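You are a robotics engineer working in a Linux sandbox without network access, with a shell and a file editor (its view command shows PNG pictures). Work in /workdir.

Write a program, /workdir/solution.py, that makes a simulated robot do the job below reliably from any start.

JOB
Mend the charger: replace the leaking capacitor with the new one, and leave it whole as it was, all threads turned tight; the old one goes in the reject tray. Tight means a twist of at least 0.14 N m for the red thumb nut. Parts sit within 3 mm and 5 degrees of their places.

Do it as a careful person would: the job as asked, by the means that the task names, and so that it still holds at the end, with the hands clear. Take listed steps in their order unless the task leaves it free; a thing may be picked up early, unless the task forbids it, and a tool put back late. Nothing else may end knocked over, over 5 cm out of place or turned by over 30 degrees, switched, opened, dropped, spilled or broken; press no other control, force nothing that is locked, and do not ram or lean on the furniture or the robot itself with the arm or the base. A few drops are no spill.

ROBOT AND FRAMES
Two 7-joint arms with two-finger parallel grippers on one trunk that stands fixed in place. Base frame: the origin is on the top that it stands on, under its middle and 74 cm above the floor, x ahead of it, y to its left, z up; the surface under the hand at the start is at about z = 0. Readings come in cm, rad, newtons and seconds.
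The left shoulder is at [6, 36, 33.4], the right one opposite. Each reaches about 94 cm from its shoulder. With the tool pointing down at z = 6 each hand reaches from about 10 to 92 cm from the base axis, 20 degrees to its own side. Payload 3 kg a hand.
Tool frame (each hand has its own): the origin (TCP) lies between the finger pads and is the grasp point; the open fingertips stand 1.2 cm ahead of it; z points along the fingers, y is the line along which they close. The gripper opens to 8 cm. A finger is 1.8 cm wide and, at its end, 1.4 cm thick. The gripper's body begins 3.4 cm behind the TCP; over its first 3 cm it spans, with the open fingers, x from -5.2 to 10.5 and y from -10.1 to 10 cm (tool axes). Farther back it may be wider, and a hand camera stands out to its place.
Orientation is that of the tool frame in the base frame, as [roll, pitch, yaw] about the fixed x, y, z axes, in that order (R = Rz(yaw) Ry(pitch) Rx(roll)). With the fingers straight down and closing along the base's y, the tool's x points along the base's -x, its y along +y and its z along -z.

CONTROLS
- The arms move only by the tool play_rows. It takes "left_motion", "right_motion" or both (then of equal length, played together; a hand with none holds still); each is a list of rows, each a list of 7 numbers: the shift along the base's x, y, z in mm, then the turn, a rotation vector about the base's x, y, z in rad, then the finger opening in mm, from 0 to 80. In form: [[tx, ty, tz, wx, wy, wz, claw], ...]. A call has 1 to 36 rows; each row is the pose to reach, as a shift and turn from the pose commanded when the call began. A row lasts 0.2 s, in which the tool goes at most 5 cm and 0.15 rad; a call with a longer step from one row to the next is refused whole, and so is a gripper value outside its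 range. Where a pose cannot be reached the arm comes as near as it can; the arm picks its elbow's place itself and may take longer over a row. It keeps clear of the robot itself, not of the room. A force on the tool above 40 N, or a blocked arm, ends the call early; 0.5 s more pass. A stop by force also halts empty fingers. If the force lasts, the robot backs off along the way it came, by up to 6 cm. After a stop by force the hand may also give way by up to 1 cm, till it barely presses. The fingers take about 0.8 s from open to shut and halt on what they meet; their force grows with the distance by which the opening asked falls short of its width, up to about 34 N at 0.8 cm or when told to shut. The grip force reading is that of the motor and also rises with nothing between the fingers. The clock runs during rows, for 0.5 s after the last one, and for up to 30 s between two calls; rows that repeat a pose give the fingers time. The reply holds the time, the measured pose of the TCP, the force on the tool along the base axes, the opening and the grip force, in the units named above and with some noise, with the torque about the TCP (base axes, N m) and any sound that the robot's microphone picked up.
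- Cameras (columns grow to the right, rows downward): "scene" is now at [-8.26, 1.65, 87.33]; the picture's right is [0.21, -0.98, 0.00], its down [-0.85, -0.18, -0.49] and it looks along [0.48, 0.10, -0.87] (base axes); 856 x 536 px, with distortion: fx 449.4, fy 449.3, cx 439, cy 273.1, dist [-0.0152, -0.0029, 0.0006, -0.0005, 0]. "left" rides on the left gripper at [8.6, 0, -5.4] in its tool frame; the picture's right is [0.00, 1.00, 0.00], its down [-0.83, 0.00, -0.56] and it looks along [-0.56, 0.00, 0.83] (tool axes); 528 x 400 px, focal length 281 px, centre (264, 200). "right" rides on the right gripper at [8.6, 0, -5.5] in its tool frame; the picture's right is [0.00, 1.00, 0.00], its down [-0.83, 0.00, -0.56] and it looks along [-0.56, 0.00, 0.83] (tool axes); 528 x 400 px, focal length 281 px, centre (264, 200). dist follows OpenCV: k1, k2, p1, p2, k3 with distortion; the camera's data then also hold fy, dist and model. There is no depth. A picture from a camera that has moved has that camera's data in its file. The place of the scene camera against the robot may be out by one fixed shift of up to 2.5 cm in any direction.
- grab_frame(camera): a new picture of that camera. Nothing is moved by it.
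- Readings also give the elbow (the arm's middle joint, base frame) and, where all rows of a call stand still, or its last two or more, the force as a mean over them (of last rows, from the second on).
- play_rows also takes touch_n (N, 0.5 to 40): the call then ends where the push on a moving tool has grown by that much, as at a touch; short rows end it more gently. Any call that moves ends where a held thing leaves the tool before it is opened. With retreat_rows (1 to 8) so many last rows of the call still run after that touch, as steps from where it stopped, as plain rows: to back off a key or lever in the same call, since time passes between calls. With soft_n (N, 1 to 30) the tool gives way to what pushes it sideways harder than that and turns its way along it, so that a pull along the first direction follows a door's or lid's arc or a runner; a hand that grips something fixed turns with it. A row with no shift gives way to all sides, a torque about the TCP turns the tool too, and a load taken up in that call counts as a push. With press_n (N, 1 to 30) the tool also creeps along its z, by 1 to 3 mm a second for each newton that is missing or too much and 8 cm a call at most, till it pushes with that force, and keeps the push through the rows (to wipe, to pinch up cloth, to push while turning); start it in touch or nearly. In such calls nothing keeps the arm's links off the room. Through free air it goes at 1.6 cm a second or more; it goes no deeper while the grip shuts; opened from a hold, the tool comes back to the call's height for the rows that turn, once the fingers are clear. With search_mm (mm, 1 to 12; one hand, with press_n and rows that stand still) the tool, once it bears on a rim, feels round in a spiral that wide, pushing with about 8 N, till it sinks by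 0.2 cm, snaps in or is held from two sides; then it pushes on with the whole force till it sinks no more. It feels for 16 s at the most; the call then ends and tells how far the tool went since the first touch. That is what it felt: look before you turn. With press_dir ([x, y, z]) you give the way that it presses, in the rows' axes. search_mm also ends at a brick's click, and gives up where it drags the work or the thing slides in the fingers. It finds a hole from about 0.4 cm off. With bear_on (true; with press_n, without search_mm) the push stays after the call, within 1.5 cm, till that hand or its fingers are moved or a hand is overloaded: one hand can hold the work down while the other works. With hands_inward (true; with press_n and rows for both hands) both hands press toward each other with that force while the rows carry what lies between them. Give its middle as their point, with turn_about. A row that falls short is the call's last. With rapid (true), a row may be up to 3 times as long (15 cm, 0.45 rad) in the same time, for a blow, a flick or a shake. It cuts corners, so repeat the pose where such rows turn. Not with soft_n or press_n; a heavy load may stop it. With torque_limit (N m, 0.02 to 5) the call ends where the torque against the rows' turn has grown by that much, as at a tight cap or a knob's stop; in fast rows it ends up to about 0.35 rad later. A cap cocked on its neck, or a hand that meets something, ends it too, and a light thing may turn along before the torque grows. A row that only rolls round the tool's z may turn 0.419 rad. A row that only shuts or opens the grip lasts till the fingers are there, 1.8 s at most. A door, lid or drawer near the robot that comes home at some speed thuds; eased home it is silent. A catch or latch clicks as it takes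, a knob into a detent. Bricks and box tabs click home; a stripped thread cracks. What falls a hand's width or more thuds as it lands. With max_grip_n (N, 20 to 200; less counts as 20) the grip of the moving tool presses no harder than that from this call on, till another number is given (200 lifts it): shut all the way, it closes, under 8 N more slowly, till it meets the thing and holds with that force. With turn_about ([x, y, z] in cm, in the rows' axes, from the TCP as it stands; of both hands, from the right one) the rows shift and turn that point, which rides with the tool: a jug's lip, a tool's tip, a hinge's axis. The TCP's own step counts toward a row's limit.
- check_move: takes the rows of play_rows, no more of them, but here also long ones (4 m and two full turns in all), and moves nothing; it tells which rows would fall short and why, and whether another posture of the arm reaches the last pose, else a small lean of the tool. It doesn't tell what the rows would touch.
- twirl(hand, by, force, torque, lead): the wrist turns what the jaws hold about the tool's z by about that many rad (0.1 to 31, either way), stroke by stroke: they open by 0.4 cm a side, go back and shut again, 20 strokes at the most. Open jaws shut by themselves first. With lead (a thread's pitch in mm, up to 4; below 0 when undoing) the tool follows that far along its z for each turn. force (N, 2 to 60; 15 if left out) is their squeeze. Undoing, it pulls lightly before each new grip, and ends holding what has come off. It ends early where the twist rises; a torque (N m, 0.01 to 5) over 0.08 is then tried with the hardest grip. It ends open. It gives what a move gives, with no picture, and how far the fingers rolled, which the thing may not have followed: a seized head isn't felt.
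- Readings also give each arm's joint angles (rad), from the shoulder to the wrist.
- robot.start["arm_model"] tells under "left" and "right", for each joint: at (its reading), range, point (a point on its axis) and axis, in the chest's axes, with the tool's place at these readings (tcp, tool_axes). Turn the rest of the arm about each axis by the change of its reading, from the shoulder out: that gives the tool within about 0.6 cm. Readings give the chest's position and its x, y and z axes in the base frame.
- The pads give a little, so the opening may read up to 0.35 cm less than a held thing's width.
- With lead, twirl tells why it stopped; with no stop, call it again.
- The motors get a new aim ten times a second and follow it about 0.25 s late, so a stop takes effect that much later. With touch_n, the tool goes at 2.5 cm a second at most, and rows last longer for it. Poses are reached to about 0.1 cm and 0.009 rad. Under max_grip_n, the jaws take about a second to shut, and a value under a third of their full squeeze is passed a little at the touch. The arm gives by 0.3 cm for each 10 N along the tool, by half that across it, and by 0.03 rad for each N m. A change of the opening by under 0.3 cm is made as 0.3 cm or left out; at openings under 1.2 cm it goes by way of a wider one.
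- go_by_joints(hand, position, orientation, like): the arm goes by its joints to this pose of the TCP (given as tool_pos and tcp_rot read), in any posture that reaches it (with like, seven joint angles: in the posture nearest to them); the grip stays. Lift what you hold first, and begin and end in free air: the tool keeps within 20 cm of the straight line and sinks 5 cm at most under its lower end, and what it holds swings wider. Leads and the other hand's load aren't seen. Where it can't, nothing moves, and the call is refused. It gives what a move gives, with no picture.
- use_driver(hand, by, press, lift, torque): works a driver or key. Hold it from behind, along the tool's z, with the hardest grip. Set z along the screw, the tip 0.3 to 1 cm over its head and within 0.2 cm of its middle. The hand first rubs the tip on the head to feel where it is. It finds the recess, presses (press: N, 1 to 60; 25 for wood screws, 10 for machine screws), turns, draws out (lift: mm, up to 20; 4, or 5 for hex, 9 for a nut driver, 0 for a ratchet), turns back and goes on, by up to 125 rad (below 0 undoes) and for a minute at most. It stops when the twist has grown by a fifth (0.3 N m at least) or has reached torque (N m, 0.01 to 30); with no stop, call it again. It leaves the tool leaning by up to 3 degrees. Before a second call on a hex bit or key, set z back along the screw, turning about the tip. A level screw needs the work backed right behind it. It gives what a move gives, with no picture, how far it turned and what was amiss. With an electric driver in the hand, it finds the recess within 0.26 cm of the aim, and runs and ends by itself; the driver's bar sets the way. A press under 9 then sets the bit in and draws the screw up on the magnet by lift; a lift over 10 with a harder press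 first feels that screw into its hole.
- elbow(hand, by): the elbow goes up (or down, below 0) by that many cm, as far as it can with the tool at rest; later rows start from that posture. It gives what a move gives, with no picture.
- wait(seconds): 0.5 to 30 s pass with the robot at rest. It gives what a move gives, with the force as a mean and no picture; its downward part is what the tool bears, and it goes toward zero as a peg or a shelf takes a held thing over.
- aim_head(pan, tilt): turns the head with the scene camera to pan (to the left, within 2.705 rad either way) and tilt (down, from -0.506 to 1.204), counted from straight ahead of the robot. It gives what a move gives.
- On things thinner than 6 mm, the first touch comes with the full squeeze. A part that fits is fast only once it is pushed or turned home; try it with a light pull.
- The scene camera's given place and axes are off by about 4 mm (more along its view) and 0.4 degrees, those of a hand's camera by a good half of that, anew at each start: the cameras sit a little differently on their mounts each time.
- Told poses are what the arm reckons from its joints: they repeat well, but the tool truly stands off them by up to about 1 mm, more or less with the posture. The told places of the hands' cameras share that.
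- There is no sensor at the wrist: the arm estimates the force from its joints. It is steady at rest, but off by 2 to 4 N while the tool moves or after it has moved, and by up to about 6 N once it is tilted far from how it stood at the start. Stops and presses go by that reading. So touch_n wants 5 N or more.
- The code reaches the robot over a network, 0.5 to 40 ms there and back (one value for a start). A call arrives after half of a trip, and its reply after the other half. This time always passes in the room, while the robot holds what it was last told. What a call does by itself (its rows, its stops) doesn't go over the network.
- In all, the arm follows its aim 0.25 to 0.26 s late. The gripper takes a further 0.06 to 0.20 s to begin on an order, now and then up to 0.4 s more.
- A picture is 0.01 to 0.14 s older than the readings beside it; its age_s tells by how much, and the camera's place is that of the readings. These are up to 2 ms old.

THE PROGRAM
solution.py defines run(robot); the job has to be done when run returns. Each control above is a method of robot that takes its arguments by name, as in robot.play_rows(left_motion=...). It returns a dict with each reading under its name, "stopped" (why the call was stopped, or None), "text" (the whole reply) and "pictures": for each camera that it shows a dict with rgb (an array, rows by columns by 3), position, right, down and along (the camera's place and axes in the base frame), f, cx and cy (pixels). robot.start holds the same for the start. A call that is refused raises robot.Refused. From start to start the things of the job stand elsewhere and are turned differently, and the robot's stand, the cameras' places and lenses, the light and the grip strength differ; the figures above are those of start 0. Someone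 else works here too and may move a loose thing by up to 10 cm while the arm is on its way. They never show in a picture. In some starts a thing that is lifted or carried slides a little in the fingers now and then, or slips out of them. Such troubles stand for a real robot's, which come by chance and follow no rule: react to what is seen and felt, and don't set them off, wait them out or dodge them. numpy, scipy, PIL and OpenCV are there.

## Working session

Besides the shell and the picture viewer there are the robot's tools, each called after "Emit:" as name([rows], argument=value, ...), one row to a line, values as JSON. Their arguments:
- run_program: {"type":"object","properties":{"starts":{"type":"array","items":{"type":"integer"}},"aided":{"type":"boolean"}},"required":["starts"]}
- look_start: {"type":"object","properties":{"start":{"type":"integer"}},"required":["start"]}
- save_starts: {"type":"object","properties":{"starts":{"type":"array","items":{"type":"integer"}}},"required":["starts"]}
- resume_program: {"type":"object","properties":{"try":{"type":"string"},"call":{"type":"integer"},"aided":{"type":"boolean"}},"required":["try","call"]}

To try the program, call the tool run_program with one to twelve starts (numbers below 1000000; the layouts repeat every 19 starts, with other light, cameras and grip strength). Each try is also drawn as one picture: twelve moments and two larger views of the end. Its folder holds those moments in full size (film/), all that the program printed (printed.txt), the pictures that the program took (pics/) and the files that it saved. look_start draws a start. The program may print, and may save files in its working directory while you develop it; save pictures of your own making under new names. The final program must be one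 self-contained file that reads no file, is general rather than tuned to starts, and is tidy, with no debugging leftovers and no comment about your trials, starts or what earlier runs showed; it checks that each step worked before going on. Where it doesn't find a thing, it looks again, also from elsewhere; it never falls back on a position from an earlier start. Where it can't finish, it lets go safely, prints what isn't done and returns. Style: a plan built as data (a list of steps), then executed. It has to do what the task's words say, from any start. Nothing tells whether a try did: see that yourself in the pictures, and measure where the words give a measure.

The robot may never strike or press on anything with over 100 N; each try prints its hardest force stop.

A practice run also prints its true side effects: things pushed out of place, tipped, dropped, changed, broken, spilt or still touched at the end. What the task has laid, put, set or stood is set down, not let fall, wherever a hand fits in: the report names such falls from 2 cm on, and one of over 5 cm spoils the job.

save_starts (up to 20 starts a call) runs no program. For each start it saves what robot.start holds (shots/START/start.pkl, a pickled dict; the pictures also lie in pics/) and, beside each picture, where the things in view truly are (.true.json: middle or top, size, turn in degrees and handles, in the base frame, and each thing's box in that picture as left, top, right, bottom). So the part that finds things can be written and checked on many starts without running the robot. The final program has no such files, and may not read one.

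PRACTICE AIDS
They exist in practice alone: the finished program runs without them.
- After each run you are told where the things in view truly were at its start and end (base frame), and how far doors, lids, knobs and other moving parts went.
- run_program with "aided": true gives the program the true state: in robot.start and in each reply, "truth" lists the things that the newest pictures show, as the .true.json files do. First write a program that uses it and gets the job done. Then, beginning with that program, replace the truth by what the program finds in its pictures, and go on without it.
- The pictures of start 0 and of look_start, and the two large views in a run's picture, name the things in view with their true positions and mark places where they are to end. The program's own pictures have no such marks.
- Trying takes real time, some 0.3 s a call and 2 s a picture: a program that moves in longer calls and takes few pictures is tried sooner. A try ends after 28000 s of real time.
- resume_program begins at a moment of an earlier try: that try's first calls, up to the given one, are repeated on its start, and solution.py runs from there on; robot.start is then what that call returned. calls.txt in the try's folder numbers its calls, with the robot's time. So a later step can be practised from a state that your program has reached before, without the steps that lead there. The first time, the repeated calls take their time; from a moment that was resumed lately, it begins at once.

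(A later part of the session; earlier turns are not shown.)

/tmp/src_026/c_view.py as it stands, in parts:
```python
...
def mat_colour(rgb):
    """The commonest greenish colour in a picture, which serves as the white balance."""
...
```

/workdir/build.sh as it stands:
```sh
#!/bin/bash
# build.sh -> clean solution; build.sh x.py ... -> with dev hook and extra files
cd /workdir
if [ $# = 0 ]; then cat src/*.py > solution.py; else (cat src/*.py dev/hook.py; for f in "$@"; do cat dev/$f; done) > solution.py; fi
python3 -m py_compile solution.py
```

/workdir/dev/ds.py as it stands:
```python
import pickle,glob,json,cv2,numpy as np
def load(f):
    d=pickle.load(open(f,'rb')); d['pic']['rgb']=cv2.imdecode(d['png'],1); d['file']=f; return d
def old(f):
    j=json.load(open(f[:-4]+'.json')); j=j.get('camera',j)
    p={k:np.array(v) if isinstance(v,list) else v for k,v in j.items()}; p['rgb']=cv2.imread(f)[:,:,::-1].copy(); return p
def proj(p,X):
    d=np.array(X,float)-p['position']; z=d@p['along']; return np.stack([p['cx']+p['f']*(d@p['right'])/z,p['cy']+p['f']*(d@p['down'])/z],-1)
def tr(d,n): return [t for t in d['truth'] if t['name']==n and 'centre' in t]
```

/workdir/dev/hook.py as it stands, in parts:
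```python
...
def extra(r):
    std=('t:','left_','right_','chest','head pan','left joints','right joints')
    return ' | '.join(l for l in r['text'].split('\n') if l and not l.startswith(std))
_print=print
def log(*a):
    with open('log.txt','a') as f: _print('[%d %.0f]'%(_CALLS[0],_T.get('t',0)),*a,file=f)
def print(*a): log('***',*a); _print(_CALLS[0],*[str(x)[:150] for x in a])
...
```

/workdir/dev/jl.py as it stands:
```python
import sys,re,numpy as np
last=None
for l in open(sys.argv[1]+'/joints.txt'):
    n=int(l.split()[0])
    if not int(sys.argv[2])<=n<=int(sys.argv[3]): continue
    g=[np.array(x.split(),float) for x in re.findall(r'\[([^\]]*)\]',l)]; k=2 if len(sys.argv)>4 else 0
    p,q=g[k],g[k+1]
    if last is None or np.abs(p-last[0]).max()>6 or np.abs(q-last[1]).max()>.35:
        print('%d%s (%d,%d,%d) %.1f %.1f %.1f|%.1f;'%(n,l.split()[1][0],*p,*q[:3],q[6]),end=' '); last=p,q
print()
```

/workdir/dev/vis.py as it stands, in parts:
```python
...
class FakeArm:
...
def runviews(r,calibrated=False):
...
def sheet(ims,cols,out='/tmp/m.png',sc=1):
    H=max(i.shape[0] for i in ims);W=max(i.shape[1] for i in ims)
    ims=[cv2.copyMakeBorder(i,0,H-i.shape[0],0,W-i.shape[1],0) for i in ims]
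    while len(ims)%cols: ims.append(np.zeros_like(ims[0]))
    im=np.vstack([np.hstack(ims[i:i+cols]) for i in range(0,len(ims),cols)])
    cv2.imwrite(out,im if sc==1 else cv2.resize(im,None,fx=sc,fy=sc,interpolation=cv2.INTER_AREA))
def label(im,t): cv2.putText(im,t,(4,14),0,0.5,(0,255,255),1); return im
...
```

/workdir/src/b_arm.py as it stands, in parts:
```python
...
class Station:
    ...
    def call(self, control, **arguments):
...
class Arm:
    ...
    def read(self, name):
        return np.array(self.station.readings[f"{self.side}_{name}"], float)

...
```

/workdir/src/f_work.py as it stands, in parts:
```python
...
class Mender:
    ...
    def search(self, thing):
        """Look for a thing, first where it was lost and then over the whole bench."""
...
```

Emit:
run_program(starts=[19,20,22,23,24,25,26,27,28,29,32,35], aided=true)

```text
start 19: the program ran to its end; ended at 876 s after 379 calls; force stops 0; side effects: none; picture: runs/033_start19/film.png
truly, at the start (base frame, cm): regulator board middle [32.8, 15.0, 7.9], turned -90.0 degrees; spacer sleeve middle [32.8, 20.8, 8.5], turned -90.0 degrees; slotted guard middle [32.8, 15.0, 9.5], turned -90.0 degrees; new capacitor middle [24.1, 18.1, 1.5], turned 151.0 degrees; red thumb nut middle [32.8, 20.8, 10.9], turned -90.0 degrees; red thumb nut middle [32.8, 9.2, 10.9], turned -90.0 degrees; leaking capacitor middle [32.8, 15.0, 4.2], turned -90.0 degrees; reject tray top [38.5, -1.2, 0.4], turned 97.0 degrees; charger leaflet middle [56.7, 16.8, 13.3], turned -89.0 degrees; reject tray middle [38.5, -1.2, 1.4], turned -83.0 degrees; charger middle [36.0, 15.0, 5.6], turned -90.0 degrees
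truly, at the end (base frame, cm): regulator board middle [32.8, 15.1, 7.9], turned -90.0 degrees; spacer sleeve middle [38.0, -15.1, 1.6], turned -91.0 degrees; spacer sleeve middle [40.1, -10.1, 1.6], turned -90.0 degrees; slotted guard middle [27.9, 32.8, 0.8], turned -90.0 degrees; new capacitor middle [32.7, 15.0, 4.2], turned 90.0 degrees; red thumb nut middle [25.1, -12.2, 0.7], turned 131.0 degrees; red thumb nut middle [27.0, -7.3, 0.7], turned 85.0 degrees; leaking capacitor middle [39.1, 0.4, 1.9], turned 112.0 degrees; reject tray top [38.5, -1.2, 0.4], turned 97.0 degrees; wiring chart middle [64.9, -48.0, 13.3], turned -90.0 degrees; red plug middle [36.3, -26.2, 0.7], turned -20.0 degrees; white plug middle [25.0, -25.4, 0.7], turned -20.0 degrees; black plug middle [28.7, -24.2, 0.7], turned -20.0 degrees; yellow plug middle [32.6, -23.4, 0.7], turned -20.0 degrees
233 While trying to plug in the new capacitor: the new capacitor is not where it was.
334 While trying to put the second sleeve back: the second sleeve was not seen in the fingers.
344 While trying to put the second sleeve back: the second sleeve was not seen in the fingers.
355 While trying to put the second sleeve back: the second sleeve was not seen in the fingers.
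367 While trying to put the second sleeve back: the second sleeve was not seen in the fingers.
367 Not done: put the second sleeve back; put the first sleeve back; put the guard back; turn the second thumb nut tight; turn the first thumb nut tight;

start 20: the program ran to its end; ended at 642 s after 222 calls; force stops 0; side effects: new capacitor is still touched; picture: runs/033_start20/film.png
truly, at the start (base frame, cm): regulator board middle [22.8, 15.0, 7.9], turned -90.0 degrees; slotted guard middle [22.8, 15.0, 9.5], turned -90.0 degrees; new capacitor middle [12.3, 9.3, 1.5], turned 173.0 degrees; red thumb nut middle [22.8, 20.8, 10.9], turned -90.0 degrees; red thumb nut middle [22.8, 9.2, 10.9], turned -90.0 degrees; leaking capacitor middle [22.8, 15.0, 4.2], turned -90.0 degrees; reject tray top [34.2, -1.0, 0.4], turned 89.0 degrees; charger leaflet middle [51.0, 14.0, 13.3], turned -89.0 degrees; reject tray middle [34.2, -1.0, 1.4], turned -91.0 degrees; charger middle [26.0, 15.0, 5.6], turned -90.0 degrees
truly, at the end (base frame, cm): regulator board middle [28.3, 33.0, 2.9], turned -90.0 degrees; spacer sleeve middle [24.2, 0.1, 1.6], turned -88.0 degrees; spacer sleeve middle [25.2, -4.0, 1.6], turned -89.0 degrees; slotted guard middle [28.3, 33.1, 0.8], turned -90.0 degrees; new capacitor middle [25.7, 9.8, 17.9], turned 172.0 degrees; red thumb nut middle [31.1, -15.1, 0.7], turned 143.0 degrees; red thumb nut middle [31.2, -10.1, 0.7], turned 99.0 degrees; charger middle [25.9, 15.0, 5.6], turned -90.0 degrees; reject tray middle [34.2, -1.0, 1.4], turned -91.0 degrees; capacitor holder middle [17.8, -5.0, 0.6], turned -72.0 degrees; charger leaflet middle [51.0, 14.0, 13.3], turned -89.0 degrees; yellow plug middle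 [22.6, -23.4, 0.7], turned -20.0 degrees; black plug middle [18.7, -24.2, 0.7], turned -20.0 degrees; red plug middle [26.3, -26.2, 0.7], turned -20.0 degrees; white plug middle [15.0, -25.4, 0.7], turned -20.0 degrees
213 While trying to plug in the new capacitor: there is no room for the new capacitor.
216 While trying to plug in the new capacitor: there is no room for the new capacitor.
219 While trying to plug in the new capacitor: there is no room for the new capacitor.
222 While trying to plug in the new capacitor: there is no room for the new capacitor.
222 Not done: plug in the new capacitor; put the board back; put the second sleeve back; put the first sleeve back; put the guard back; turn the second th
222 While trying to let go: there is no room for the new capacitor.
222 While trying to let go: there is no room for the new capacitor.
222 While trying to let go: there is no room for the new capacitor.
222 While trying to let go: there is no room for the new capacitor.

start 22: the program ran to its end; ended at 647 s after 253 calls; force stops 0; side effects: none; picture: runs/033_start22/film.png
truly, at the start (base frame, cm): regulator board middle [22.8, 15.0, 7.9], turned -90.0 degrees; slotted guard middle [22.8, 15.0, 9.5], turned -90.0 degrees; new capacitor middle [12.1, 14.3, 1.5], turned -30.0 degrees; red thumb nut middle [22.8, 20.8, 10.9], turned -90.0 degrees; red thumb nut middle [22.8, 9.2, 10.9], turned -90.0 degrees; reject tray top [32.5, -3.2, 0.4], turned 93.0 degrees; charger leaflet middle [52.4, 20.7, 13.3], turned -88.0 degrees; reject tray middle [32.5, -3.2, 1.4], turned -87.0 degrees; charger middle [26.0, 15.0, 5.6], turned -90.0 degrees
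truly, at the end (base frame, cm): regulator board middle [28.0, 33.0, 2.9], turned -90.0 degrees; spacer sleeve middle [32.0, -12.0, 1.6], turned -90.0 degrees; spacer sleeve middle [23.0, -2.1, 1.6], turned -90.0 degrees; slotted guard middle [28.0, 32.9, 0.8], turned -89.0 degrees; new capacitor middle [12.1, 14.3, 1.5], turned -30.0 degrees; red thumb nut middle [17.0, -5.2, 0.7], turned 145.0 degrees; red thumb nut middle [26.0, -14.2, 0.7], turned 102.0 degrees; leaking capacitor middle [33.3, -2.4, 1.9], turned 14.0 degrees; reject tray top [32.6, -3.2, 0.4], turned 93.0 degrees; wiring chart middle [54.9, -48.0, 13.3], turned -90.0 degrees; red plug middle [26.3, -26.2, 0.7], turned -20.0 degrees
216 While trying to plug in the new capacitor: the new capacitor is not where it was.
227 While trying to plug in the new capacitor: the new capacitor is not where it was.
238 While trying to plug in the new capacitor: the new capacitor is not where it was.
249 While trying to plug in the new capacitor: the new capacitor is not where it was.
249 Not done: plug in the new capacitor; put the board back; put the second sleeve back; put the first sleeve back; put the guard back; turn the second th

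start 23: the program ran to its end; ended at 971 s after 456 calls; force stops 0; side effects: none; picture: runs/033_start23/film.png
truly, at the start (base frame, cm): regulator board middle [22.8, 20.0, 7.9], turned -90.0 degrees; spacer sleeve middle [22.8, 25.8, 8.5], turned -90.0 degrees; slotted guard middle [22.8, 20.0, 9.5], turned -90.0 degrees; new capacitor middle [15.2, -2.1, 1.5], turned 16.0 degrees; red thumb nut middle [22.8, 25.8, 10.9], turned -90.0 degrees; red thumb nut middle [22.8, 14.2, 10.9], turned -90.0 degrees; reject tray top [29.2, -1.9, 0.4], turned 74.0 degrees; charger leaflet middle [49.5, 22.4, 13.3], turned -80.0 degrees; charger middle [26.0, 20.0, 5.6], turned -90.0 degrees; reject tray middle [29.2, -1.9, 1.4], turned -106.0 degrees
truly, at the end (base frame, cm): regulator board middle [22.7, 20.1, 8.0], turned -90.0 degrees; spacer sleeve middle [29.1, 8.1, 1.6], turned -90.0 degrees; spacer sleeve middle [20.1, -0.1, 1.6], turned -120.0 degrees; slotted guard middle [28.2, 36.0, 0.8], turned -150.0 degrees; new capacitor middle [22.8, 20.2, 4.3], turned 91.0 degrees; red thumb nut middle [24.0, -12.1, 0.7], turned -125.0 degrees; red thumb nut middle [18.1, 4.9, 0.7], turned 143.0 degrees; leaking capacitor middle [27.9, -1.1, 1.9], turned -173.0 degrees; reject tray top [29.2, -1.9, 0.4], turned 74.0 degrees; wiring chart middle [54.9, -43.0, 13.3], turned -90.0 degrees
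272 While trying to plug in the new capacitor: the new capacitor is not where it was.
293 While trying to plug in the new capacitor: the new capacitor is not where it was.
314 While trying to plug in the new capacitor: the new capacitor is not where it was.
410 While trying to put the second sleeve back: the second sleeve was not seen in the fingers.
421 While trying to put the second sleeve back: the second sleeve was not seen in the fingers.
433 While trying to put the second sleeve back: the second sleeve was not seen in the fingers.
444 While trying to put the second sleeve back: the second sleeve was not seen in the fingers.
444 Not done: put the second sleeve back; put the first sleeve back; put the guard back; turn the second thumb nut tight; turn the first thumb nut tight;

start 24: the program ran to its end; ended at 850 s after 359 calls; force stops 0; side effects: none; picture: runs/033_start24/film.png
truly, at the start (base frame, cm): regulator board middle [22.8, 15.0, 7.9], turned -90.0 degrees; slotted guard middle [22.8, 15.0, 9.5], turned -90.0 degrees; new capacitor middle [12.5, -9.7, 1.5], turned 101.0 degrees; red thumb nut middle [22.8, 20.8, 10.9], turned -90.0 degrees; red thumb nut middle [22.8, 9.2, 10.9], turned -90.0 degrees; leaking capacitor middle [22.8, 15.0, 4.2], turned -90.0 degrees; reject tray top [29.3, -5.5, 0.4], turned 84.0 degrees; charger leaflet middle [49.1, 6.4, 13.3], turned -81.0 degrees; reject tray middle [29.3, -5.5, 1.4], turned -96.0 degrees
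truly, at the end (base frame, cm): regulator board middle [22.7, 15.1, 7.9], turned -90.0 degrees; spacer sleeve middle [12.9, -3.9, 1.6], turned -63.0 degrees; spacer sleeve middle [16.9, 3.0, 1.6], turned -93.0 degrees; slotted guard middle [29.1, 33.1, 0.8], turned -90.0 degrees; new capacitor middle [22.8, 14.9, 4.3], turned 90.0 degrees; red thumb nut middle [18.9, -1.0, 0.7], turned 146.0 degrees; red thumb nut middle [25.9, -14.1, 0.7], turned 101.0 degrees; leaking capacitor middle [30.0, -4.7, 1.9], turned 7.0 degrees; reject tray top [29.3, -5.5, 0.4], turned 84.0 degrees; wiring chart middle [54.9, -48.0, 13.3], turned -90.0 degrees; red plug middle [26.3, -26.2, 0.7], turned -20.0 degrees
216 While trying to plug in the new capacitor: the new capacitor is not where it was.
315 While trying to put the second sleeve back: the second sleeve was not seen in the fingers.
326 While trying to put the second sleeve back: the second sleeve was not seen in the fingers.
337 While trying to put the second sleeve back: the second sleeve was not seen in the fingers.
347 While trying to put the second sleeve back: the second sleeve was not seen in the fingers.
347 Not done: put the second sleeve back; put the first sleeve back; put the guard back; turn the second thumb nut tight; turn the first thumb nut tight;

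start 25: the program ran to its end; ended at 518 s after 155 calls; force stops 0; side effects: power sleeve is still touched; picture: runs/033_start25/film.png
truly, at the start (base frame, cm): regulator board middle [27.8, 15.0, 7.9], turned -90.0 degrees; slotted guard middle [27.8, 15.0, 9.5], turned -90.0 degrees; new capacitor middle [26.6, 30.3, 1.5], turned 42.0 degrees; red thumb nut middle [27.8, 20.8, 10.9], turned -90.0 degrees; red thumb nut middle [27.8, 9.2, 10.9], turned -90.0 degrees; leaking capacitor middle [27.8, 15.0, 4.2], turned -90.0 degrees; reject tray top [33.1, -2.4, 0.4], turned 77.0 degrees; charger leaflet middle [51.6, 6.3, 13.3], turned -90.0 degrees; reject tray middle [33.1, -2.4, 1.4], turned -103.0 degrees; charger middle [31.0, 15.0, 5.6], turned -90.0 degrees
truly, at the end (base frame, cm): regulator board middle [27.7, 15.0, 7.9], turned -90.0 degrees; spacer sleeve middle [27.7, 20.8, 8.5], turned -90.0 degrees; spacer sleeve middle [23.0, -3.0, 15.6], turned -110.0 degrees; slotted guard middle [14.1, 16.1, 0.8], turned -90.0 degrees; new capacitor middle [26.6, 30.3, 1.5], turned 42.0 degrees; red thumb nut middle [21.1, -7.0, 0.7], turned 87.0 degrees; leaking capacitor middle [27.7, 15.0, 4.2], turned -90.0 degrees; reject tray top [33.1, -2.4, 0.4], turned 77.0 degrees; capacitor holder middle [15.5, 2.7, 0.6], turned -126.0 degrees; reject tray middle [33.1, -2.4, 1.4], turned -103.0 degrees; charger middle [30.9, 15.0, 5.6], turned -90.0 degrees; white plug middle [20.0, -25.4, 0.7], turned -20.0 degrees; charger leaflet middle [51.6, 6.3, 13.3], turned -90.0 degrees
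133 While trying to lift off the first sleeve: something lies where the first sleeve was to go.
137 While trying to lift off the first sleeve: the first sleeve was not seen in the fingers.
140 While trying to lift off the first sleeve: the first sleeve was not seen in the fingers.
143 While trying to lift off the first sleeve: the first sleeve was not seen in the fingers.
143 Not done: lift off the first sleeve; lift off the second sleeve; lift off the board; put the leaking capacitor in the reject tray; plug in the new cap
146 While trying to let go: the first sleeve was not seen in the fingers.
149 While trying to let go: the first sleeve was not seen in the fingers.
152 While trying to let go: the first sleeve was not seen in the fingers.
155 While trying to let go: the first sleeve was not seen in the fingers.

start 26: the program ran to its end; ended at 907 s after 4954 calls; force stops 0; side effects: new capacitor is still touched; picture: runs/033_start26/film.png
truly, at the start (base frame, cm): regulator board middle [32.8, 15.0, 7.9], turned -90.0 degrees; spacer sleeve middle [32.8, 20.8, 8.5], turned -90.0 degrees; spacer sleeve middle [32.8, 9.2, 8.5], turned -90.0 degrees; slotted guard middle [32.8, 15.0, 9.5], turned -90.0 degrees; new capacitor middle [18.4, 9.8, 1.5], turned 77.0 degrees; red thumb nut middle [32.8, 20.8, 10.9], turned -90.0 degrees; red thumb nut middle [32.8, 9.2, 10.9], turned -90.0 degrees; leaking capacitor middle [32.8, 15.0, 4.2], turned -90.0 degrees; reject tray top [40.2, -3.4, 0.4], turned 89.0 degrees; charger leaflet middle [59.1, 11.1, 13.3], turned -85.0 degrees; reject tray middle [40.2, -3.4, 1.4], turned -91.0 degrees; charger middle [36.0, 15.0, 5.6], turned -90.0 degrees; capacitor holder middle [30.5, 0.4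, 0.6], turned -102.0 degrees; yellow plug middle [32.6, -23.4, 0.7], turned -20.0 degrees
truly, at the end (base frame, cm): regulator board middle [38.2, 34.1, 1.3], turned -90.0 degrees; spacer sleeve middle [25.2, -4.9, 1.6], turned -90.0 degrees; spacer sleeve middle [25.1, -12.9, 1.6], turned -90.0 degrees; slotted guard middle [28.2, 35.1, 0.8], turned -90.0 degrees; new capacitor middle [35.7, 9.8, 17.9], turned -9.0 degrees; red thumb nut middle [40.2, -13.0, 0.7], turned 113.0 degrees; red thumb nut middle [33.1, -14.0, 0.7], turned 128.0 degrees; leaking capacitor middle [39.4, -3.0, 1.9], turned 102.0 degrees; reject tray top [40.2, -3.4, 0.4], turned 89.0 degrees; charger middle [35.9, 15.0, 5.6], turned -90.0 degrees; capacitor holder middle [30.5, 0.4, 0.6], turned -102.0 degrees; reject tray middle [40.2, -3.4, 1.4], turned -91.0 degrees; charger leaflet middle [59.1, 11.1, 13.3], turned -85.0 degrees; yellow plug middle [32.6, -23.4, 0.7], turned -20.0 degrees; black plug middle [28.7, -24.2, 0.7], turned -20.0 degrees; red plug middle [36.3, -26.2, 0.7], turned -20.0 degrees
416 While trying to plug in the new capacitor: there is no room for the new capacitor.
1066 While trying to plug in the new capacitor: there is no room for the new capacitor.
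1716 While trying to plug in the new capacitor: there is no room for the new capacitor.
2366 While trying to plug in the new capacitor: there is no room for the new capacitor.
2366 Not done: plug in the new capacitor; put the board back; put the second sleeve back; put the first sleeve back; put the guard back; turn the second th
3013 While trying to let go: there is no room for the new capacitor.
3660 While trying to let go: there is no room for the new capacitor.
4307 While trying to let go: there is no room for the new capacitor.
4954 While trying to let go: there is no room for the new capacitor.

start 27: the program ran to its end; ended at 806 s after 510 calls; force stops 0; side effects: new capacitor is still touched; picture: runs/033_start27/film.png
truly, at the start (base frame, cm): regulator board middle [27.8, 20.0, 7.9], turned -90.0 degrees; slotted guard middle [27.8, 20.0, 9.5], turned -90.0 degrees; new capacitor middle [11.7, 13.9, 1.5], turned -145.0 degrees; red thumb nut middle [27.8, 25.8, 10.9], turned -90.0 degrees; red thumb nut middle [27.8, 14.2, 10.9], turned -90.0 degrees; leaking capacitor middle [27.8, 20.0, 4.2], turned -90.0 degrees; reject tray top [32.8, 2.9, 0.4], turned 95.0 degrees; charger leaflet middle [53.2, 13.8, 13.3], turned -98.0 degrees; reject tray middle [32.8, 2.9, 1.4], turned -85.0 degrees; charger middle [31.0, 20.0, 5.6], turned -90.0 degrees
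truly, at the end (base frame, cm): regulator board middle [34.2, 37.9, 2.9], turned -90.0 degrees; spacer sleeve middle [16.1, -8.0, 1.6], turned -90.0 degrees; spacer sleeve middle [31.2, -11.1, 1.6], turned -90.0 degrees; slotted guard middle [34.1, 38.0, 0.8], turned -90.0 degrees; new capacitor middle [30.8, 15.7, 17.9], turned 22.0 degrees; red thumb nut middle [22.1, -11.2, 0.7], turned 130.0 degrees; red thumb nut middle [20.2, -4.3, 0.7], turned -113.0 degrees; leaking capacitor middle [33.8, 1.9, 1.9], turned -76.0 degrees; reject tray top [32.8, 2.9, 0.4], turned 95.0 degrees; charger middle [30.9, 20.0, 5.6], turned -90.0 degrees; reject tray middle [32.8, 2.9, 1.4], turned -85.0 degrees; capacitor holder middle [21.0, 2.4, 0.6], turned -85.0 degrees; charger leaflet middle [53.2, 13.8, 13.3], turned -98.0 degrees; yellow plug middle [27.6, -18.4, 0.7], turned -20.0 degrees; black plug middle [23.7, -19.2, 0.7], turned -20.0 degrees; red plug middle [31.3, -21.2, 0.7], turned -20.0 degrees
214 While trying to plug in the new capacitor: there is no room for the new capacitor.
258 While trying to plug in the new capacitor: there is no room for the new capacitor.
302 While trying to plug in the new capacitor: there is no room for the new capacitor.
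346 While trying to plug in the new capacitor: there is no room for the new capacitor.
346 Not done: plug in the new capacitor; put the board back; put the second sleeve back; put the first sleeve back; put the guard back; turn the second th
387 While trying to let go: there is no room for the new capacitor.
428 While trying to let go: there is no room for the new capacitor.
469 While trying to let go: there is no room for the new capacitor.
510 While trying to let go: there is no room for the new capacitor.

start 28: the program ran to its end; ended at 693 s after 242 calls; force stops 0; side effects: new capacitor is still touched; picture: runs/033_start28/film.png
truly, at the start (base frame, cm): regulator board middle [32.8, 25.0, 7.9], turned -90.0 degrees; spacer sleeve middle [32.8, 30.8, 8.5], turned -90.0 degrees; slotted guard middle [32.8, 25.0, 9.5], turned -90.0 degrees; new capacitor middle [20.2, 21.4, 1.5], turned 86.0 degrees; red thumb nut middle [32.8, 30.8, 10.9], turned -90.0 degrees; red thumb nut middle [32.8, 19.2, 10.9], turned -90.0 degrees; leaking capacitor middle [32.8, 25.0, 4.2], turned -90.0 degrees; reject tray top [39.5, 6.7, 0.4], turned 72.0 degrees; charger leaflet middle [61.2, 26.4, 13.3], turned -93.0 degrees; reject tray middle [39.5, 6.7, 1.4], turned -108.0 degrees; charger middle [36.0, 25.0, 5.6], turned -90.0 degrees; capacitor holder middle [28.5, 4.9, 0.6], turned -78.0 degrees; red plug middle [36.3, -16.2, 0.7], turned -20.0 degrees
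truly, at the end (base frame, cm): regulator board middle [19.0, -0.8, 1.3], turned -90.0 degrees; spacer sleeve middle [27.0, 11.2, 1.6], turned -90.0 degrees; spacer sleeve middle [28.0, -6.8, 1.6], turned -90.0 degrees; slotted guard middle [11.9, 16.1, 0.8], turned -90.0 degrees; new capacitor middle [35.9, 19.9, 17.9], turned 92.0 degrees; red thumb nut middle [41.0, -4.0, 0.7], turned 113.0 degrees; red thumb nut middle [26.1, -2.0, 0.7], turned 129.0 degrees; leaking capacitor middle [42.0, 7.0, 1.9], turned -12.0 degrees; reject tray top [39.5, 6.7, 0.4], turned 72.0 degrees; charger middle [35.9, 25.0, 5.6], turned -90.0 degrees; reject tray middle [39.5, 6.7, 1.4], turned -108.0 degrees; capacitor holder middle [28.5, 4.9, 0.6], turned -78.0 degrees; charger leaflet middle [61.2, 26.4, 13.3], turned -93.0 degrees; yellow plug middle [32.6, -13.4, 0.7], turned -20.0 degrees; black plug middle [28.7, -14.2, 0.7], turned -20.0 degrees; red plug middle [36.3, -16.2, 0.7], turned -20.0 degrees
233 While trying to plug in the new capacitor: there is no room for the new capacitor.
236 While trying to plug in the new capacitor: there is no room for the new capacitor.
239 While trying to plug in the new capacitor: there is no room for the new capacitor.
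242 While trying to plug in the new capacitor: there is no room for the new capacitor.
242 Not done: plug in the new capacitor; put the board back; put the second sleeve back; put the first sleeve back; put the guard back; turn the second th
242 While trying to let go: there is no room for the new capacitor.
242 While trying to let go: there is no room for the new capacitor.
242 While trying to let go: there is no room for the new capacitor.
242 While trying to let go: there is no room for the new capacitor.

start 29: the program ran to its end; ended at 861 s after 363 calls; force stops 0; side effects: none; picture: runs/033_start29/film.png
truly, at the start (base frame, cm): regulator board middle [27.8, 15.0, 7.9], turned -90.0 degrees; slotted guard middle [27.8, 15.0, 9.5], turned -90.0 degrees; new capacitor middle [17.9, 13.3, 1.5], turned 37.0 degrees; red thumb nut middle [27.8, 20.8, 10.9], turned -90.0 degrees; red thumb nut middle [27.8, 9.2, 10.9], turned -90.0 degrees; leaking capacitor middle [27.8, 15.0, 4.2], turned -90.0 degrees; reject tray top [34.0, -5.5, 0.4], turned 86.0 degrees; charger leaflet middle [54.3, 11.9, 13.3], turned -95.0 degrees; reject tray middle [34.0, -5.5, 1.4], turned -94.0 degrees; charger middle [31.0, 15.0, 5.6], turned -90.0 degrees
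truly, at the end (base frame, cm): regulator board middle [27.6, 15.1, 7.9], turned -90.0 degrees; spacer sleeve middle [15.1, -8.1, 1.6], turned -89.0 degrees; spacer sleeve middle [25.1, -7.1, 1.6], turned -30.0 degrees; slotted guard middle [27.2, 32.9, 0.8], turned -61.0 degrees; new capacitor middle [27.6, 15.0, 4.2], turned 90.0 degrees; red thumb nut middle [35.1, -15.3, 0.7], turned 130.0 degrees; red thumb nut middle [21.1, -10.3, 0.7], turned 86.0 degrees; leaking capacitor middle [34.6, -6.6, 1.9], turned -82.0 degrees; reject tray top [34.0, -5.5, 0.4], turned 86.0 degrees; wiring chart middle [59.9, -48.0, 13.3], turned -90.0 degrees; red plug middle [31.3, -26.2, 0.7], turned -20.0 degrees; yellow plug middle [27.6, -23.4, 0.7], turned -20.0 degrees; black plug middle [23.7, -24.2, 0.7], turned -20.0 degrees; white plug middle [20.0, -25.4, 0.7], turned -20.0 degrees
318 While trying to put the second sleeve back: the second sleeve was not seen in the fingers.
330 While trying to put the second sleeve back: the second sleeve was not seen in the fingers.
341 While trying to put the second sleeve back: the second sleeve was not seen in the fingers.
351 While trying to put the second sleeve back: the second sleeve was not seen in the fingers.
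351 Not done: put the second sleeve back; put the first sleeve back; put the guard back; turn the second thumb nut tight; turn the first thumb nut tight;

start 32: the program ran to its end; ended at 785 s after 393 calls; force stops 0; side effects: none; picture: runs/033_start32/film.png
truly, at the start (base frame, cm): regulator board middle [27.8, 25.0, 7.9], turned -90.0 degrees; slotted guard middle [27.8, 25.0, 9.5], turned -90.0 degrees; new capacitor middle [36.6, 43.4, 1.5], turned -31.0 degrees; red thumb nut middle [27.8, 30.8, 10.9], turned -90.0 degrees; red thumb nut middle [27.8, 19.2, 10.9], turned -90.0 degrees; leaking capacitor middle [27.8, 25.0, 4.2], turned -90.0 degrees; reject tray top [32.1, 5.7, 0.4], turned 87.0 degrees; charger leaflet middle [54.2, 20.5, 13.3], turned -100.0 degrees; charger middle [31.0, 25.0, 5.6], turned -90.0 degrees
truly, at the end (base frame, cm): regulator board middle [13.0, -6.9, 1.3], turned -60.0 degrees; spacer sleeve middle [12.9, 4.1, 1.6], turned -120.0 degrees; spacer sleeve middle [12.9, 9.0, 1.6], turned -57.0 degrees; slotted guard middle [20.0, 3.1, 0.8], turned -90.0 degrees; new capacitor middle [25.2, 75.9, 1.5], turned -28.0 degrees; red thumb nut middle [21.0, -8.0, 0.7], turned 159.0 degrees; red thumb nut middle [35.9, -4.1, 0.7], turned 112.0 degrees; leaking capacitor middle [31.4, 6.6, 1.9], turned 95.0 degrees; reject tray top [32.1, 5.7, 0.4], turned 87.0 degrees; wiring chart middle [59.9, -38.0, 13.3], turned -90.0 degrees
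238 While trying to plug in the new capacitor: there is no room for the new capacitor.
306 While trying to plug in the new capacitor: there is no room for the new capacitor.
375 While trying to plug in the new capacitor: there is no room for the new capacitor.
387 While trying to plug in the new capacitor: the right hand cannot reach [ 39. -24.  29.].
387 Not done: plug in the new capacitor; put the board back; put the second sleeve back; put the first sleeve back; put the guard back; turn the second th
388 While trying to let go: the right hand cannot reach [ 39. -24.  29.].
389 While trying to let go: the right hand cannot reach [ 39. -24.  29.].
390 While trying to let go: the right hand cannot reach [ 39. -24.  29.].

start 35: the program ran to its end; ended at 1112 s after 433 calls; force stops 1, the hardest at 40 N; side effects: none; picture: runs/033_start35/film.png
truly, at the start (base frame, cm): regulator board middle [22.8, 20.0, 7.9], turned -90.0 degrees; slotted guard middle [22.8, 20.0, 9.5], turned -90.0 degrees; new capacitor middle [11.3, 17.3, 1.5], turned -106.0 degrees; red thumb nut middle [22.8, 25.8, 10.9], turned -90.0 degrees; red thumb nut middle [22.8, 14.2, 10.9], turned -90.0 degrees; reject tray top [27.9, -0.5, 0.4], turned 86.0 degrees; charger leaflet middle [46.4, 26.0, 13.3], turned -87.0 degrees; charger middle [26.0, 20.0, 5.6], turned -90.0 degrees; reject tray middle [27.9, -0.5, 1.4], turned -94.0 degrees
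truly, at the end (base frame, cm): regulator board middle [22.7, 20.0, 7.9], turned -89.0 degrees; spacer sleeve middle [19.0, 3.1, 1.6], turned -36.0 degrees; spacer sleeve middle [32.1, -8.9, 1.6], turned -90.0 degrees; slotted guard middle [16.8, -8.0, 0.8], turned -91.0 degrees; new capacitor middle [22.7, 19.9, 4.2], turned 88.0 degrees; red thumb nut middle [15.0, 11.9, 0.7], turned 114.0 degrees; red thumb nut middle [27.8, 34.9, 0.7], turned 7.0 degrees; leaking capacitor middle [28.1, 0.3, 1.9], turned 10.0 degrees; reject tray top [27.9, -0.5, 0.4], turned 86.0 degrees; wiring chart middle [54.9, -43.0, 13.3], turned -90.0 degrees
59 While trying to undo the first thumb nut: the first nut slipped out of the fingers.
83 While trying to undo the first thumb nut: the first nut is stuck.
108 While trying to undo the first thumb nut: the first nut does not come off.
388 While trying to put the second sleeve back: the second sleeve was not seen in the fingers.
399 While trying to put the second sleeve back: the second sleeve was not seen in the fingers.
411 While trying to put the second sleeve back: the second sleeve was not seen in the fingers.
421 While trying to put the second sleeve back: the second sleeve was not seen in the fingers.
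421 Not done: put the second sleeve back; put the first sleeve back; put the guard back; turn the second thumb nut tight; turn the first thumb nut tight;
```

```bash
cd /workdir
cat > dev/lg.sh <<'EOF'
#!/bin/bash
# lg.sh RUN from to : log lines by call number
awk -v a=$2 -v b=$3 '{n=substr($1,2)+0; if(n>=a&&n<=b) print}' /workdir/runs/$1/log.txt | sed -e 's/^\[\([0-9]*\) [0-9]*\] */\1 /' -e 's/  */ /g' -e 's/stopped in row [0-9]* ([a-z]* hand): //' -e 's/While trying to [^:]*: //' -e 's/ tilt0.0//' -e 's/out of reach, approached as far as the arm can/OOR/' | cut -c1-${4:-170}
EOF
chmod +x dev/lg.sh; dev/lg.sh 033_start25 118 138; echo; dev/lg.sh 033_start35 40 150; echo; dev/lg.sh 033_start32 0 45;  dev/lg.sh 033_start32 195 388
```

```text
120 confirm charger d[-0.03 0.07 0. ] dyaw0.1 s0.75
125 take hold[-0.03 0. 2.68] rot[ 0.1 0.2 -0. ] gap1.45
131 gauge hold[-0.02 0.01 2.69] rot[ 0.2 -0.4 0. ] s0.72 [23.01 -3.05 16.88] yaw90.2 tilt0.6 err[ 0.01 -0.15 -0.02] true -90.0/1
133 play_rows z3.99 F [1.3, -1.8, -1.1] gap 1.3 TOUCH 
133 *** something lies where the first sleeve was to go.
137 *** the first sleeve was not seen in the fingers.

41 {'old capa': False, 'new capa': (23, -12, 0), 'board': False, 'first sl': (32, -9, 90), 'second s': (20, 4, 30), 'guard': (17, -8, 90), 'first nu': (28, 35, 30), 'seco
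41 STEP 3 undo the first thumb nut j [ 1.6 0.3 -0.4 -0.4]
44 find charger [25.93 20. 5.6 ] yaw90.2 err[-0.07 -0. -0. ] true -90.0/0
47 confirm charger d[-0. 0.04 0. ] dyaw0.0 s0.71
51 twirl z12.02 F [-0.1, 1.0, 2.0] gap 3.44 fingers rolled: -16.232 | strokes: 6 T[-0.16, -0.08, 0.05]
55 twirl z12.25 F [-2.1, 1.5, 1.8] gap 3.19 fingers rolled: -16.232 | strokes: 6 T[-0.23, -0.3, 0.1]
57 twirl z12.80 F [-0.2, 1.1, -1.4] gap 2.13 fingers rolled: -6.807 | strokes: 3 | stopped: it has come off its thread and is still held T[-0.14, 0.05, 0.06]
57 take hold[0.01 0. 1.45] rot[-0.4 -0.1 -0. ] gap2.13
59 play_rows z17.99 F [0.7, 1.5, -1.0] gap 1.23 the held thing left the tool 
59 *** the first nut slipped out of the fingers.
61 elbow z17.99 F [-1.8, 2.2, 2.7] gap 1.23 right hand OOR: row 1 
69 triangulate first nut s0.94 [22.69 14.13 11.4 ] yaw38.0 tilt0.4 err[-0.01 -0.07 -0. ] true 26.0/0
72 find first nut [22.71 14.13 11.4 ] yaw38.8 tilt0.4 err[ 0.01 -0.07 -0. ] true 26.0/0
73 choose_grasp right True [22.71 14.14 12.16] yaw39 cost0.0
76 confirm first nut d[ 0.03 -0.01 0. ] dyaw-0.1 s0.93
80 take hold[0.02 0. 1.47] rot[-0.2 0.1 0. ] gap2.07
81 play_rows z12.17 F [-1.0, 0.4, 0.9] gap 2.04 TOUCH 
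83 *** the first nut is stuck.
87 find charger [25.89 19.94 5.6 ] yaw90.1 err[-0.01 -0.06 -0. ] true -90.0/0
90 confirm charger d[ 0.01 -0.03 0. ] dyaw0.0 s0.72
95 twirl z12.63 F [-2.7, 2.9, 2.1] gap 3.25 fingers rolled: -11.135 | strokes: 9 | stopped: it turns too hard, or the strokes slip, at about 0.49 N m T[-0.3, -0.19, 0.09]
97 twirl z13.13 F [-0.7, 2.5, 0.7] gap 3.25 fingers rolled: -10.228 | strokes: 10 T[-0.35, -0.1, 0.07]
99 twirl z13.39 F [-0.6, 1.1, 1.9] gap 0.0 stops so far: 1, the hardest at 40 N | stopped: the force on the tool passed its limit at 40 N (the readings are from after the
102 twirl z13.40 F [-0.7, 0.2, 0.2] gap 0.0 stops so far: 1, the hardest at 40 N | fingers rolled: 0.0 | strokes: 0 | stopped: the jaws are shut, and hold nothing T[-0.15
104 twirl z13.37 F [-0.8, -0.5, 0.4] gap 0.0 stops so far: 1, the hardest at 40 N | fingers rolled: 0.0 | strokes: 0 | stopped: the jaws are shut, and hold nothing T[-0.0
106 twirl z13.38 F [-1.6, 0.1, 0.7] gap 0.0 stops so far: 1, the hardest at 40 N | fingers rolled: 0.0 | strokes: 0 | stopped: the jaws are shut, and hold nothing T[-0.14
108 *** the first nut does not come off.
112 find charger [25.83 19.88 5.6 ] yaw90.4 err[-0.07 -0.02 -0. ] true -90.0/0
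115 confirm charger d[ 0.06 -0.01 0. ] dyaw-0.1 s0.72
119 twirl z12.73 F [-1.3, 1.4, 1.2] gap 1.99 stops so far: 1, the hardest at 40 N | fingers rolled: -4.538 | strokes: 2 | stopped: it has come off its thread and is still
119 take hold[-0.16 0. 1.45] rot[ 0. -0. -0.] gap1.99
122 elbow z18.04 F [0.2, 0.2, -0.6] gap 1.99 right hand OOR: row 1 | stops so far: 1, the hardest at 40 N 
126 gauge hold[-0.28 -0.02 1.58] rot[ 0. -0.5 0. ] s0.81 [28.14 34.99 17.04] yaw29.6 tilt0.4 err[ 0.14 -0.01 -0.16] true 6.0/0
127 elbow z17.99 F [0.1, 1.2, 1.5] gap 1.99 right hand OOR: row 1 | stops so far: 1, the hardest at 40 N 
130 play_rows z1.49 F [-0.6, 1.4, 2.6] gap 1.99 stops so far: 1, the hardest at 40 N | TOUCH 
132 STEP 4 undo the second thumb nut j [0.7 1.2 0.8 1.1]
134 elbow z4.50 F [-1.3, 2.2, 1.3] gap 3.39 right hand OOR: row 1 | stops so far: 1, the hardest at 40 N 
136 find charger [25.89 19.91 5.6 ] yaw90.2 err[-0.01 0.01 0. ] true -90.0/0
138 elbow z18.01 F [-0.6, 2.2, 0.7] gap 3.39 right hand OOR: row 1 | stops so far: 1, the hardest at 40 N 
140 confirm charger d[ 0.02 -0.02 0. ] dyaw0.1 s0.79
146 twirl z11.93 F [0.6, 1.1, 0.5] gap 3.42 stops so far: 1, the hardest at 40 N | fingers rolled: -16.232 | strokes: 6 T[-0.15, 0.06, 0.07]
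148 twirl z12.21 F [-2.2, -0.4, 2.2] gap 3.3 stops so far: 1, the hardest at 40 N | fingers rolled: -16.232 | strokes: 6 T[-0.03, -0.23, -0.03]
150 twirl z12.81 F [-1.7, 0.8, -1.7] gap 2.13 stops so far: 1, the hardest at 40 N | fingers rolled: -6.807 | strokes: 3 | stopped: it has come off its thread and is stil
150 take hold[0.01 0. 1.45] rot[-0.2 -0.2 -0. ] gap2.13

0 STEP 0 look over the bench j [0.6 0.3 0.1 0.6]
9 elbow z28.74 F [1.1, 0.3, 0.8] gap 8.01 right hand OOR: row 1 
12 elbow z28.23 F [-1.3, -0.3, 0.0] gap 8.01 right hand OOR: row 1 
18 STEP 1 measure the camera's mount j [ 1.1 -0.7 -0.2 -2. ]
30 STEP 2 choose where to put the parts down j [ 1.2 0.4 0. -0.4]
40 {'old capa': False, 'new capa': (26, -6, 0), 'board': (13, -7, 120), 'first sl': (13, 9, 90), 'second s': (13, 4, 60), 'guard': (20, 3, 90), 'first nu': (36, -4, 90), 
40 STEP 3 undo the first thumb nut j [ 1.2 0.4 0. -0.4]
43 find charger [31.09 24.99 5.6 ] yaw89.8 err[ 0.09 -0.01 -0. ] true -90.0/0
197 confirm reject tray d[0. 0.04 0. ] dyaw0.2 s0.69
199 play_rows z4.58 F [-1.0, 1.5, 1.3] gap 2.87 TOUCH 
202 elbow z7.35 F [0.4, 2.1, -0.7] gap 4.57 right hand OOR: row 1 
204 STEP 10 plug in the new capacitor j [ 0.7 0. 0.2 -0.6]
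207 find charger [31.05 24.96 5.6 ] yaw89.7 err[ 0.05 -0.04 -0. ] true -90.0/0
215 find new capacitor [36.35 43.38 1.5 ] yaw-57.6 tilt90.0 err[-0.25 -0.02 0. ] true -31.0/90
229 choose_grasp left False [36.39 43.3 1.7 ] yaw-31 cost0.0
232 confirm new capacitor d[-0.02 0.03 0. ] dyaw-0.7 s0.59
237 take hold[-1.85 0. 0.16] rot[-0.2 90.3 -0.2] gap2.86
238 *** there is no room for the new capacitor.
246 find charger [31.04 24.98 5.6 ] yaw89.6 err[ 0.04 -0.02 -0. ] true -90.0/0
306 *** there is no room for the new capacitor.
314 find charger [31.05 24.97 5.6 ] yaw89.6 err[ 0.05 -0.03 -0. ] true -90.0/0
318 go_by_joints z28.94 F [-1.1, 0.0, 0.0] gap 2.01 heard: thud | stopped (left hand): the held thing left the tool 
375 *** there is no room for the new capacitor.
383 find charger [31.04 25.02 5.6 ] yaw89.5 err[ 0.04 0.02 -0. ] true -90.0/0
387 play_rows z24.45 F [1.2, 0.2, -0.6] gap 4.57 right hand OOR: row 3 (row 3: the arm is stretched; short by 1.9 cm and 0.0 rad) 
387 *** the right hand cannot reach [ 39. -24. 29.].
387 *** Not done: plug in the new capacitor; put the board back; put the second sleeve back; put the first sleeve back; put the guard back; turn the second thumb nut tigh
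387 STEP 99 let go j [ 1. 1.2 0.5 -2.5]
388 play_rows z25.48 F [-0.7, 1.8, -1.0] gap 4.57 right hand OOR: row 1 (row 1: the arm is stretched; short by 1.2 cm and 0.0 rad) 
388 *** the right hand cannot reach [ 39. -24. 29.].
```

```bash
cd /workdir && cat > dev/slides.py <<'EOF'
import sys,re,glob,numpy as np
for d in sorted(glob.glob('/workdir/runs/%s*'%sys.argv[1])):
    last=None; out=[]
    for l in open(d+'/log.txt'):
        if 'STEP' in l: st=l.split()[3]
        m=re.search(r'(take|gauge) hold\[([^\]]*)\] rot\[([^\]]*)\]',l)
        if m:
            h=np.array(m[2].split(),float); r=np.array(m[3].split(),float)
            if m[1]=='gauge' and (np.abs(h-last[0]).max()>.27 or abs(r[1]-last[1][1])>4): out.append('s%s c%s d%s r%.0f'%(st,l.split()[0][1:],(h-last[0]).round(1),r[1]-last[1][1]))
            last=h,r
        if 'left the tool' in l: out.append('s%s c%s OUT'%(st,l.split()[0][1:]))
    print(d[-7:],'; '.join(out))
EOF
python3 dev/slides.py 033; python3 dev/jl.py runs/033_start35 44 122; ls runs/033_start35/film runs/033_start35/pics | head -30 | tr '\n' ' '
```

```text
start19 s3 c57 d[-0.4  0.   0.1] r-0
start20 s4 c85 d[-0.1  0.1  0.5] r-1
start22 s3 c59 d[-0.4  0.   0.2] r-1; s4 c88 d[-0.3 -0.   0.2] r-0
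start23 s3 c79 d[-0.3  0.   0.4] r-1; s4 c105 d[-0.3  0.   0.3] r-1
start24 
start25 
start26 s3 c66 d[-0.   0.1  0.5] r-1
start27 s3 c57 d[-0.4  0.1  0.3] r-0
start28 s3 c74 d[0.  0.  0.3] r-1; s4 c101 d[ 0.  -0.   0.5] r-1
start29 s3 c57 d[-0.3  0.1  0.2] r-0; s4 c86 d[-0.4  0.1  0.2] r-1
start32 s10 c318 OUT
start35 s3 c59 OUT
45p (26,15,18) 1.6 0.2 -0.4|-0.5; 51t (23,14,12) 0.2 0.6 1.0|-3.5; 52p (23,14,12) 0.8 0.3 0.4|-0.1; 55t (23,14,12) 0.1 0.7 1.1|-3.4; 56p (23,14,12) 0.7 0.3 0.5|-0.1; 57t (23,14,13) 0.1 0.7 1.2|-3.4; 62p (23,15,18) 0.6 0.2 0.6|-0.2; 68p (19,16,18) 0.5 0.3 0.8|-1.1; 71p (23,19,18) 0.7 0.3 0.6|-0.1; 75p (23,14,16) 0.8 0.2 0.5|0.7; 86p (26,15,18) 0.6 0.2 0.6|-0.2; 89p (23,14,14) 0.8 0.3 0.5|0.7; 95t (23,14,13) 0.4 0.4 0.8|-1.4; 96p (23,14,13) 0.8 0.3 0.4|0.8; 99t (23,14,13) 0.3 0.5 0.9|-1.9; 100p (23,14,13) 0.8 0.3 0.4|0.8; 111p (26,15,18) 0.6 0.2 0.6|-0.2; 114p (23,14,14) 0.8 0.3 0.5|0.7; 119t (23,14,13) 0.1 0.7 1.2|-3.4; 122e (23,14,18) 0.1 0.4 1.1|-3.6; 
runs/033_start35/film: 00_0s.png 01_19s.png 02_38s.png 03_61s.png 04_139s.png 05_246s.png 06_346s.png 07_486s.png 08_660s.png 09_817s.png 10_956s.png 11_1112s.png  runs/033_start35/pics: 000_left.json 000_left.png 000_right.json 000_right.png 000_scene.json 000_scene.png 008_right.json 008_right.png 010_right.json 010_right.png 014_right.json 014_right.png 024_right.json 024_right.png 026_right.json 
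```

```bash
cd /workdir && cat > dev/see.py <<'EOF'
# see.py RUN call... : the pictures taken at (or next after) these calls, with the believed state drawn
exec(open('/workdir/dev/vis.py').read())
def at(r,calls):
    vs=runviews('/workdir/runs/'+r,True); out=[]
    for c in calls:
        v=next(v for v in vs if v.d['call']>=c); v.arm=FakeArm(v.d['side']); v.arm.mount,v.arm.white=v.d['mount'],v.d['white'] if v.d['white'] is not None else mat_colour(v.rgb); out.append(v)
    return out
if __name__=='__main__' and len(sys.argv)>2:
    ims=[]
    for a in sys.argv[1:]:
        if '_' in a: r=a; continue
        v=at(r,[int(a)])[0]; ims.append(label(v.rgb[:,:,::-1].copy(),'%s %d %s'%(r[-2:],v.d['call'],v.d['tag'][:28])))
    sheet(ims,3 if len(ims)>4 else 2,sc=.8 if len(ims)>4 else 1)
EOF
python3 dev/see.py 033_start35 76 90 115 033_start25 131 137 033_start19 334; sed -n 93,102p runs/033_start35/calls.txt | tr '\n' ';'; grep -n "^\[9[59] " runs/033_start35/log.txt | cut -c1-500
```

```text
93 273.5 s play_rows;94 274.8 s play_rows;95 346.4 s twirl;96 350.6 s play_rows;97 433.0 s twirl;98 433.9 s play_rows;99 447.7 s twirl;100 452.6 s play_rows;101 453.6 s play_rows;102 455.6 s twirl;26:[95 346]    twirl z12.63 F [-2.7, 2.9, 2.1] gap 3.25 fingers rolled: -11.135 | strokes: 9 | stopped: it turns too hard, or the strokes slip, at about 0.49 N m T[-0.3, -0.19, 0.09]
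28:[99 448]    twirl z13.39 F [-0.6, 1.1, 1.9] gap 0.0 stops so far: 1, the hardest at 40 N | stopped: the force on the tool passed its limit at 40 N (the readings are from after the stop) T[-0.22, -0.05, 0.14]
```

View /tmp/m.png

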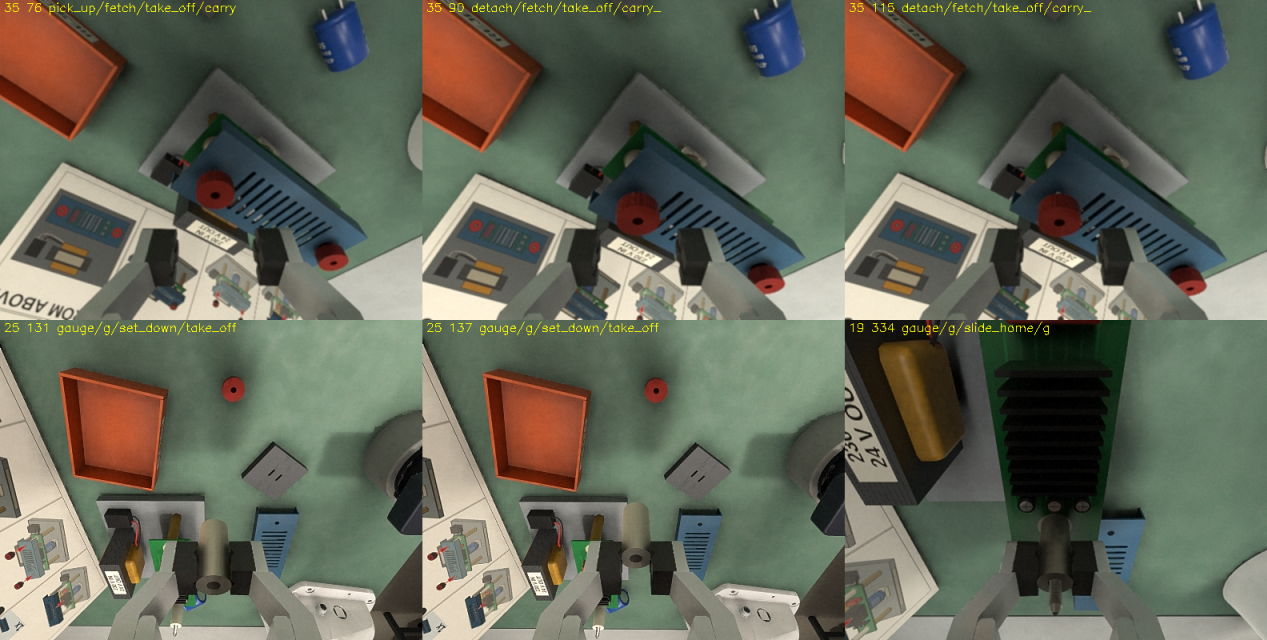

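```bash
cd /workdir && cat > dev/d8.py <<'EOF'
def run(robot):
    def step(a,claw,n=3,dz=0): return robot.play_rows(right_motion=[[0,0,dz,0,0,a,claw]]*n)
    def nut():
        ts=robot.grab_frame(camera='right')['truth']; t=[t for t in ts if 'nut' in t['name'] and t['centre'][1]<20]
        return '%d,%.1f'%(t[0]['yaw'],t[0]['centre'][2]) if t else None
    out=[]
    for i in range(16):
        r=step(0.25,12); out.append('%.1f:%.2f/%s/%.2f/F%.0f %s'%(r['right_joint angles'][6],r['right_torque'][2],nut(),r['right_finger_gap'],r['right_contact_force'][2],extra(r)[:60]))
    _print('; '.join(out)); out=[]
    for i in range(5):
        r=step(0,12,dz=1.2); out.append('z%.2f/%s/F%.0f %s'%(r['right_tool_pos'][2],nut(),r['right_contact_force'][2],extra(r)[:60]))
    _print('; '.join(out))
EOF
./build.sh d8.py
```

```text
(no output)
```

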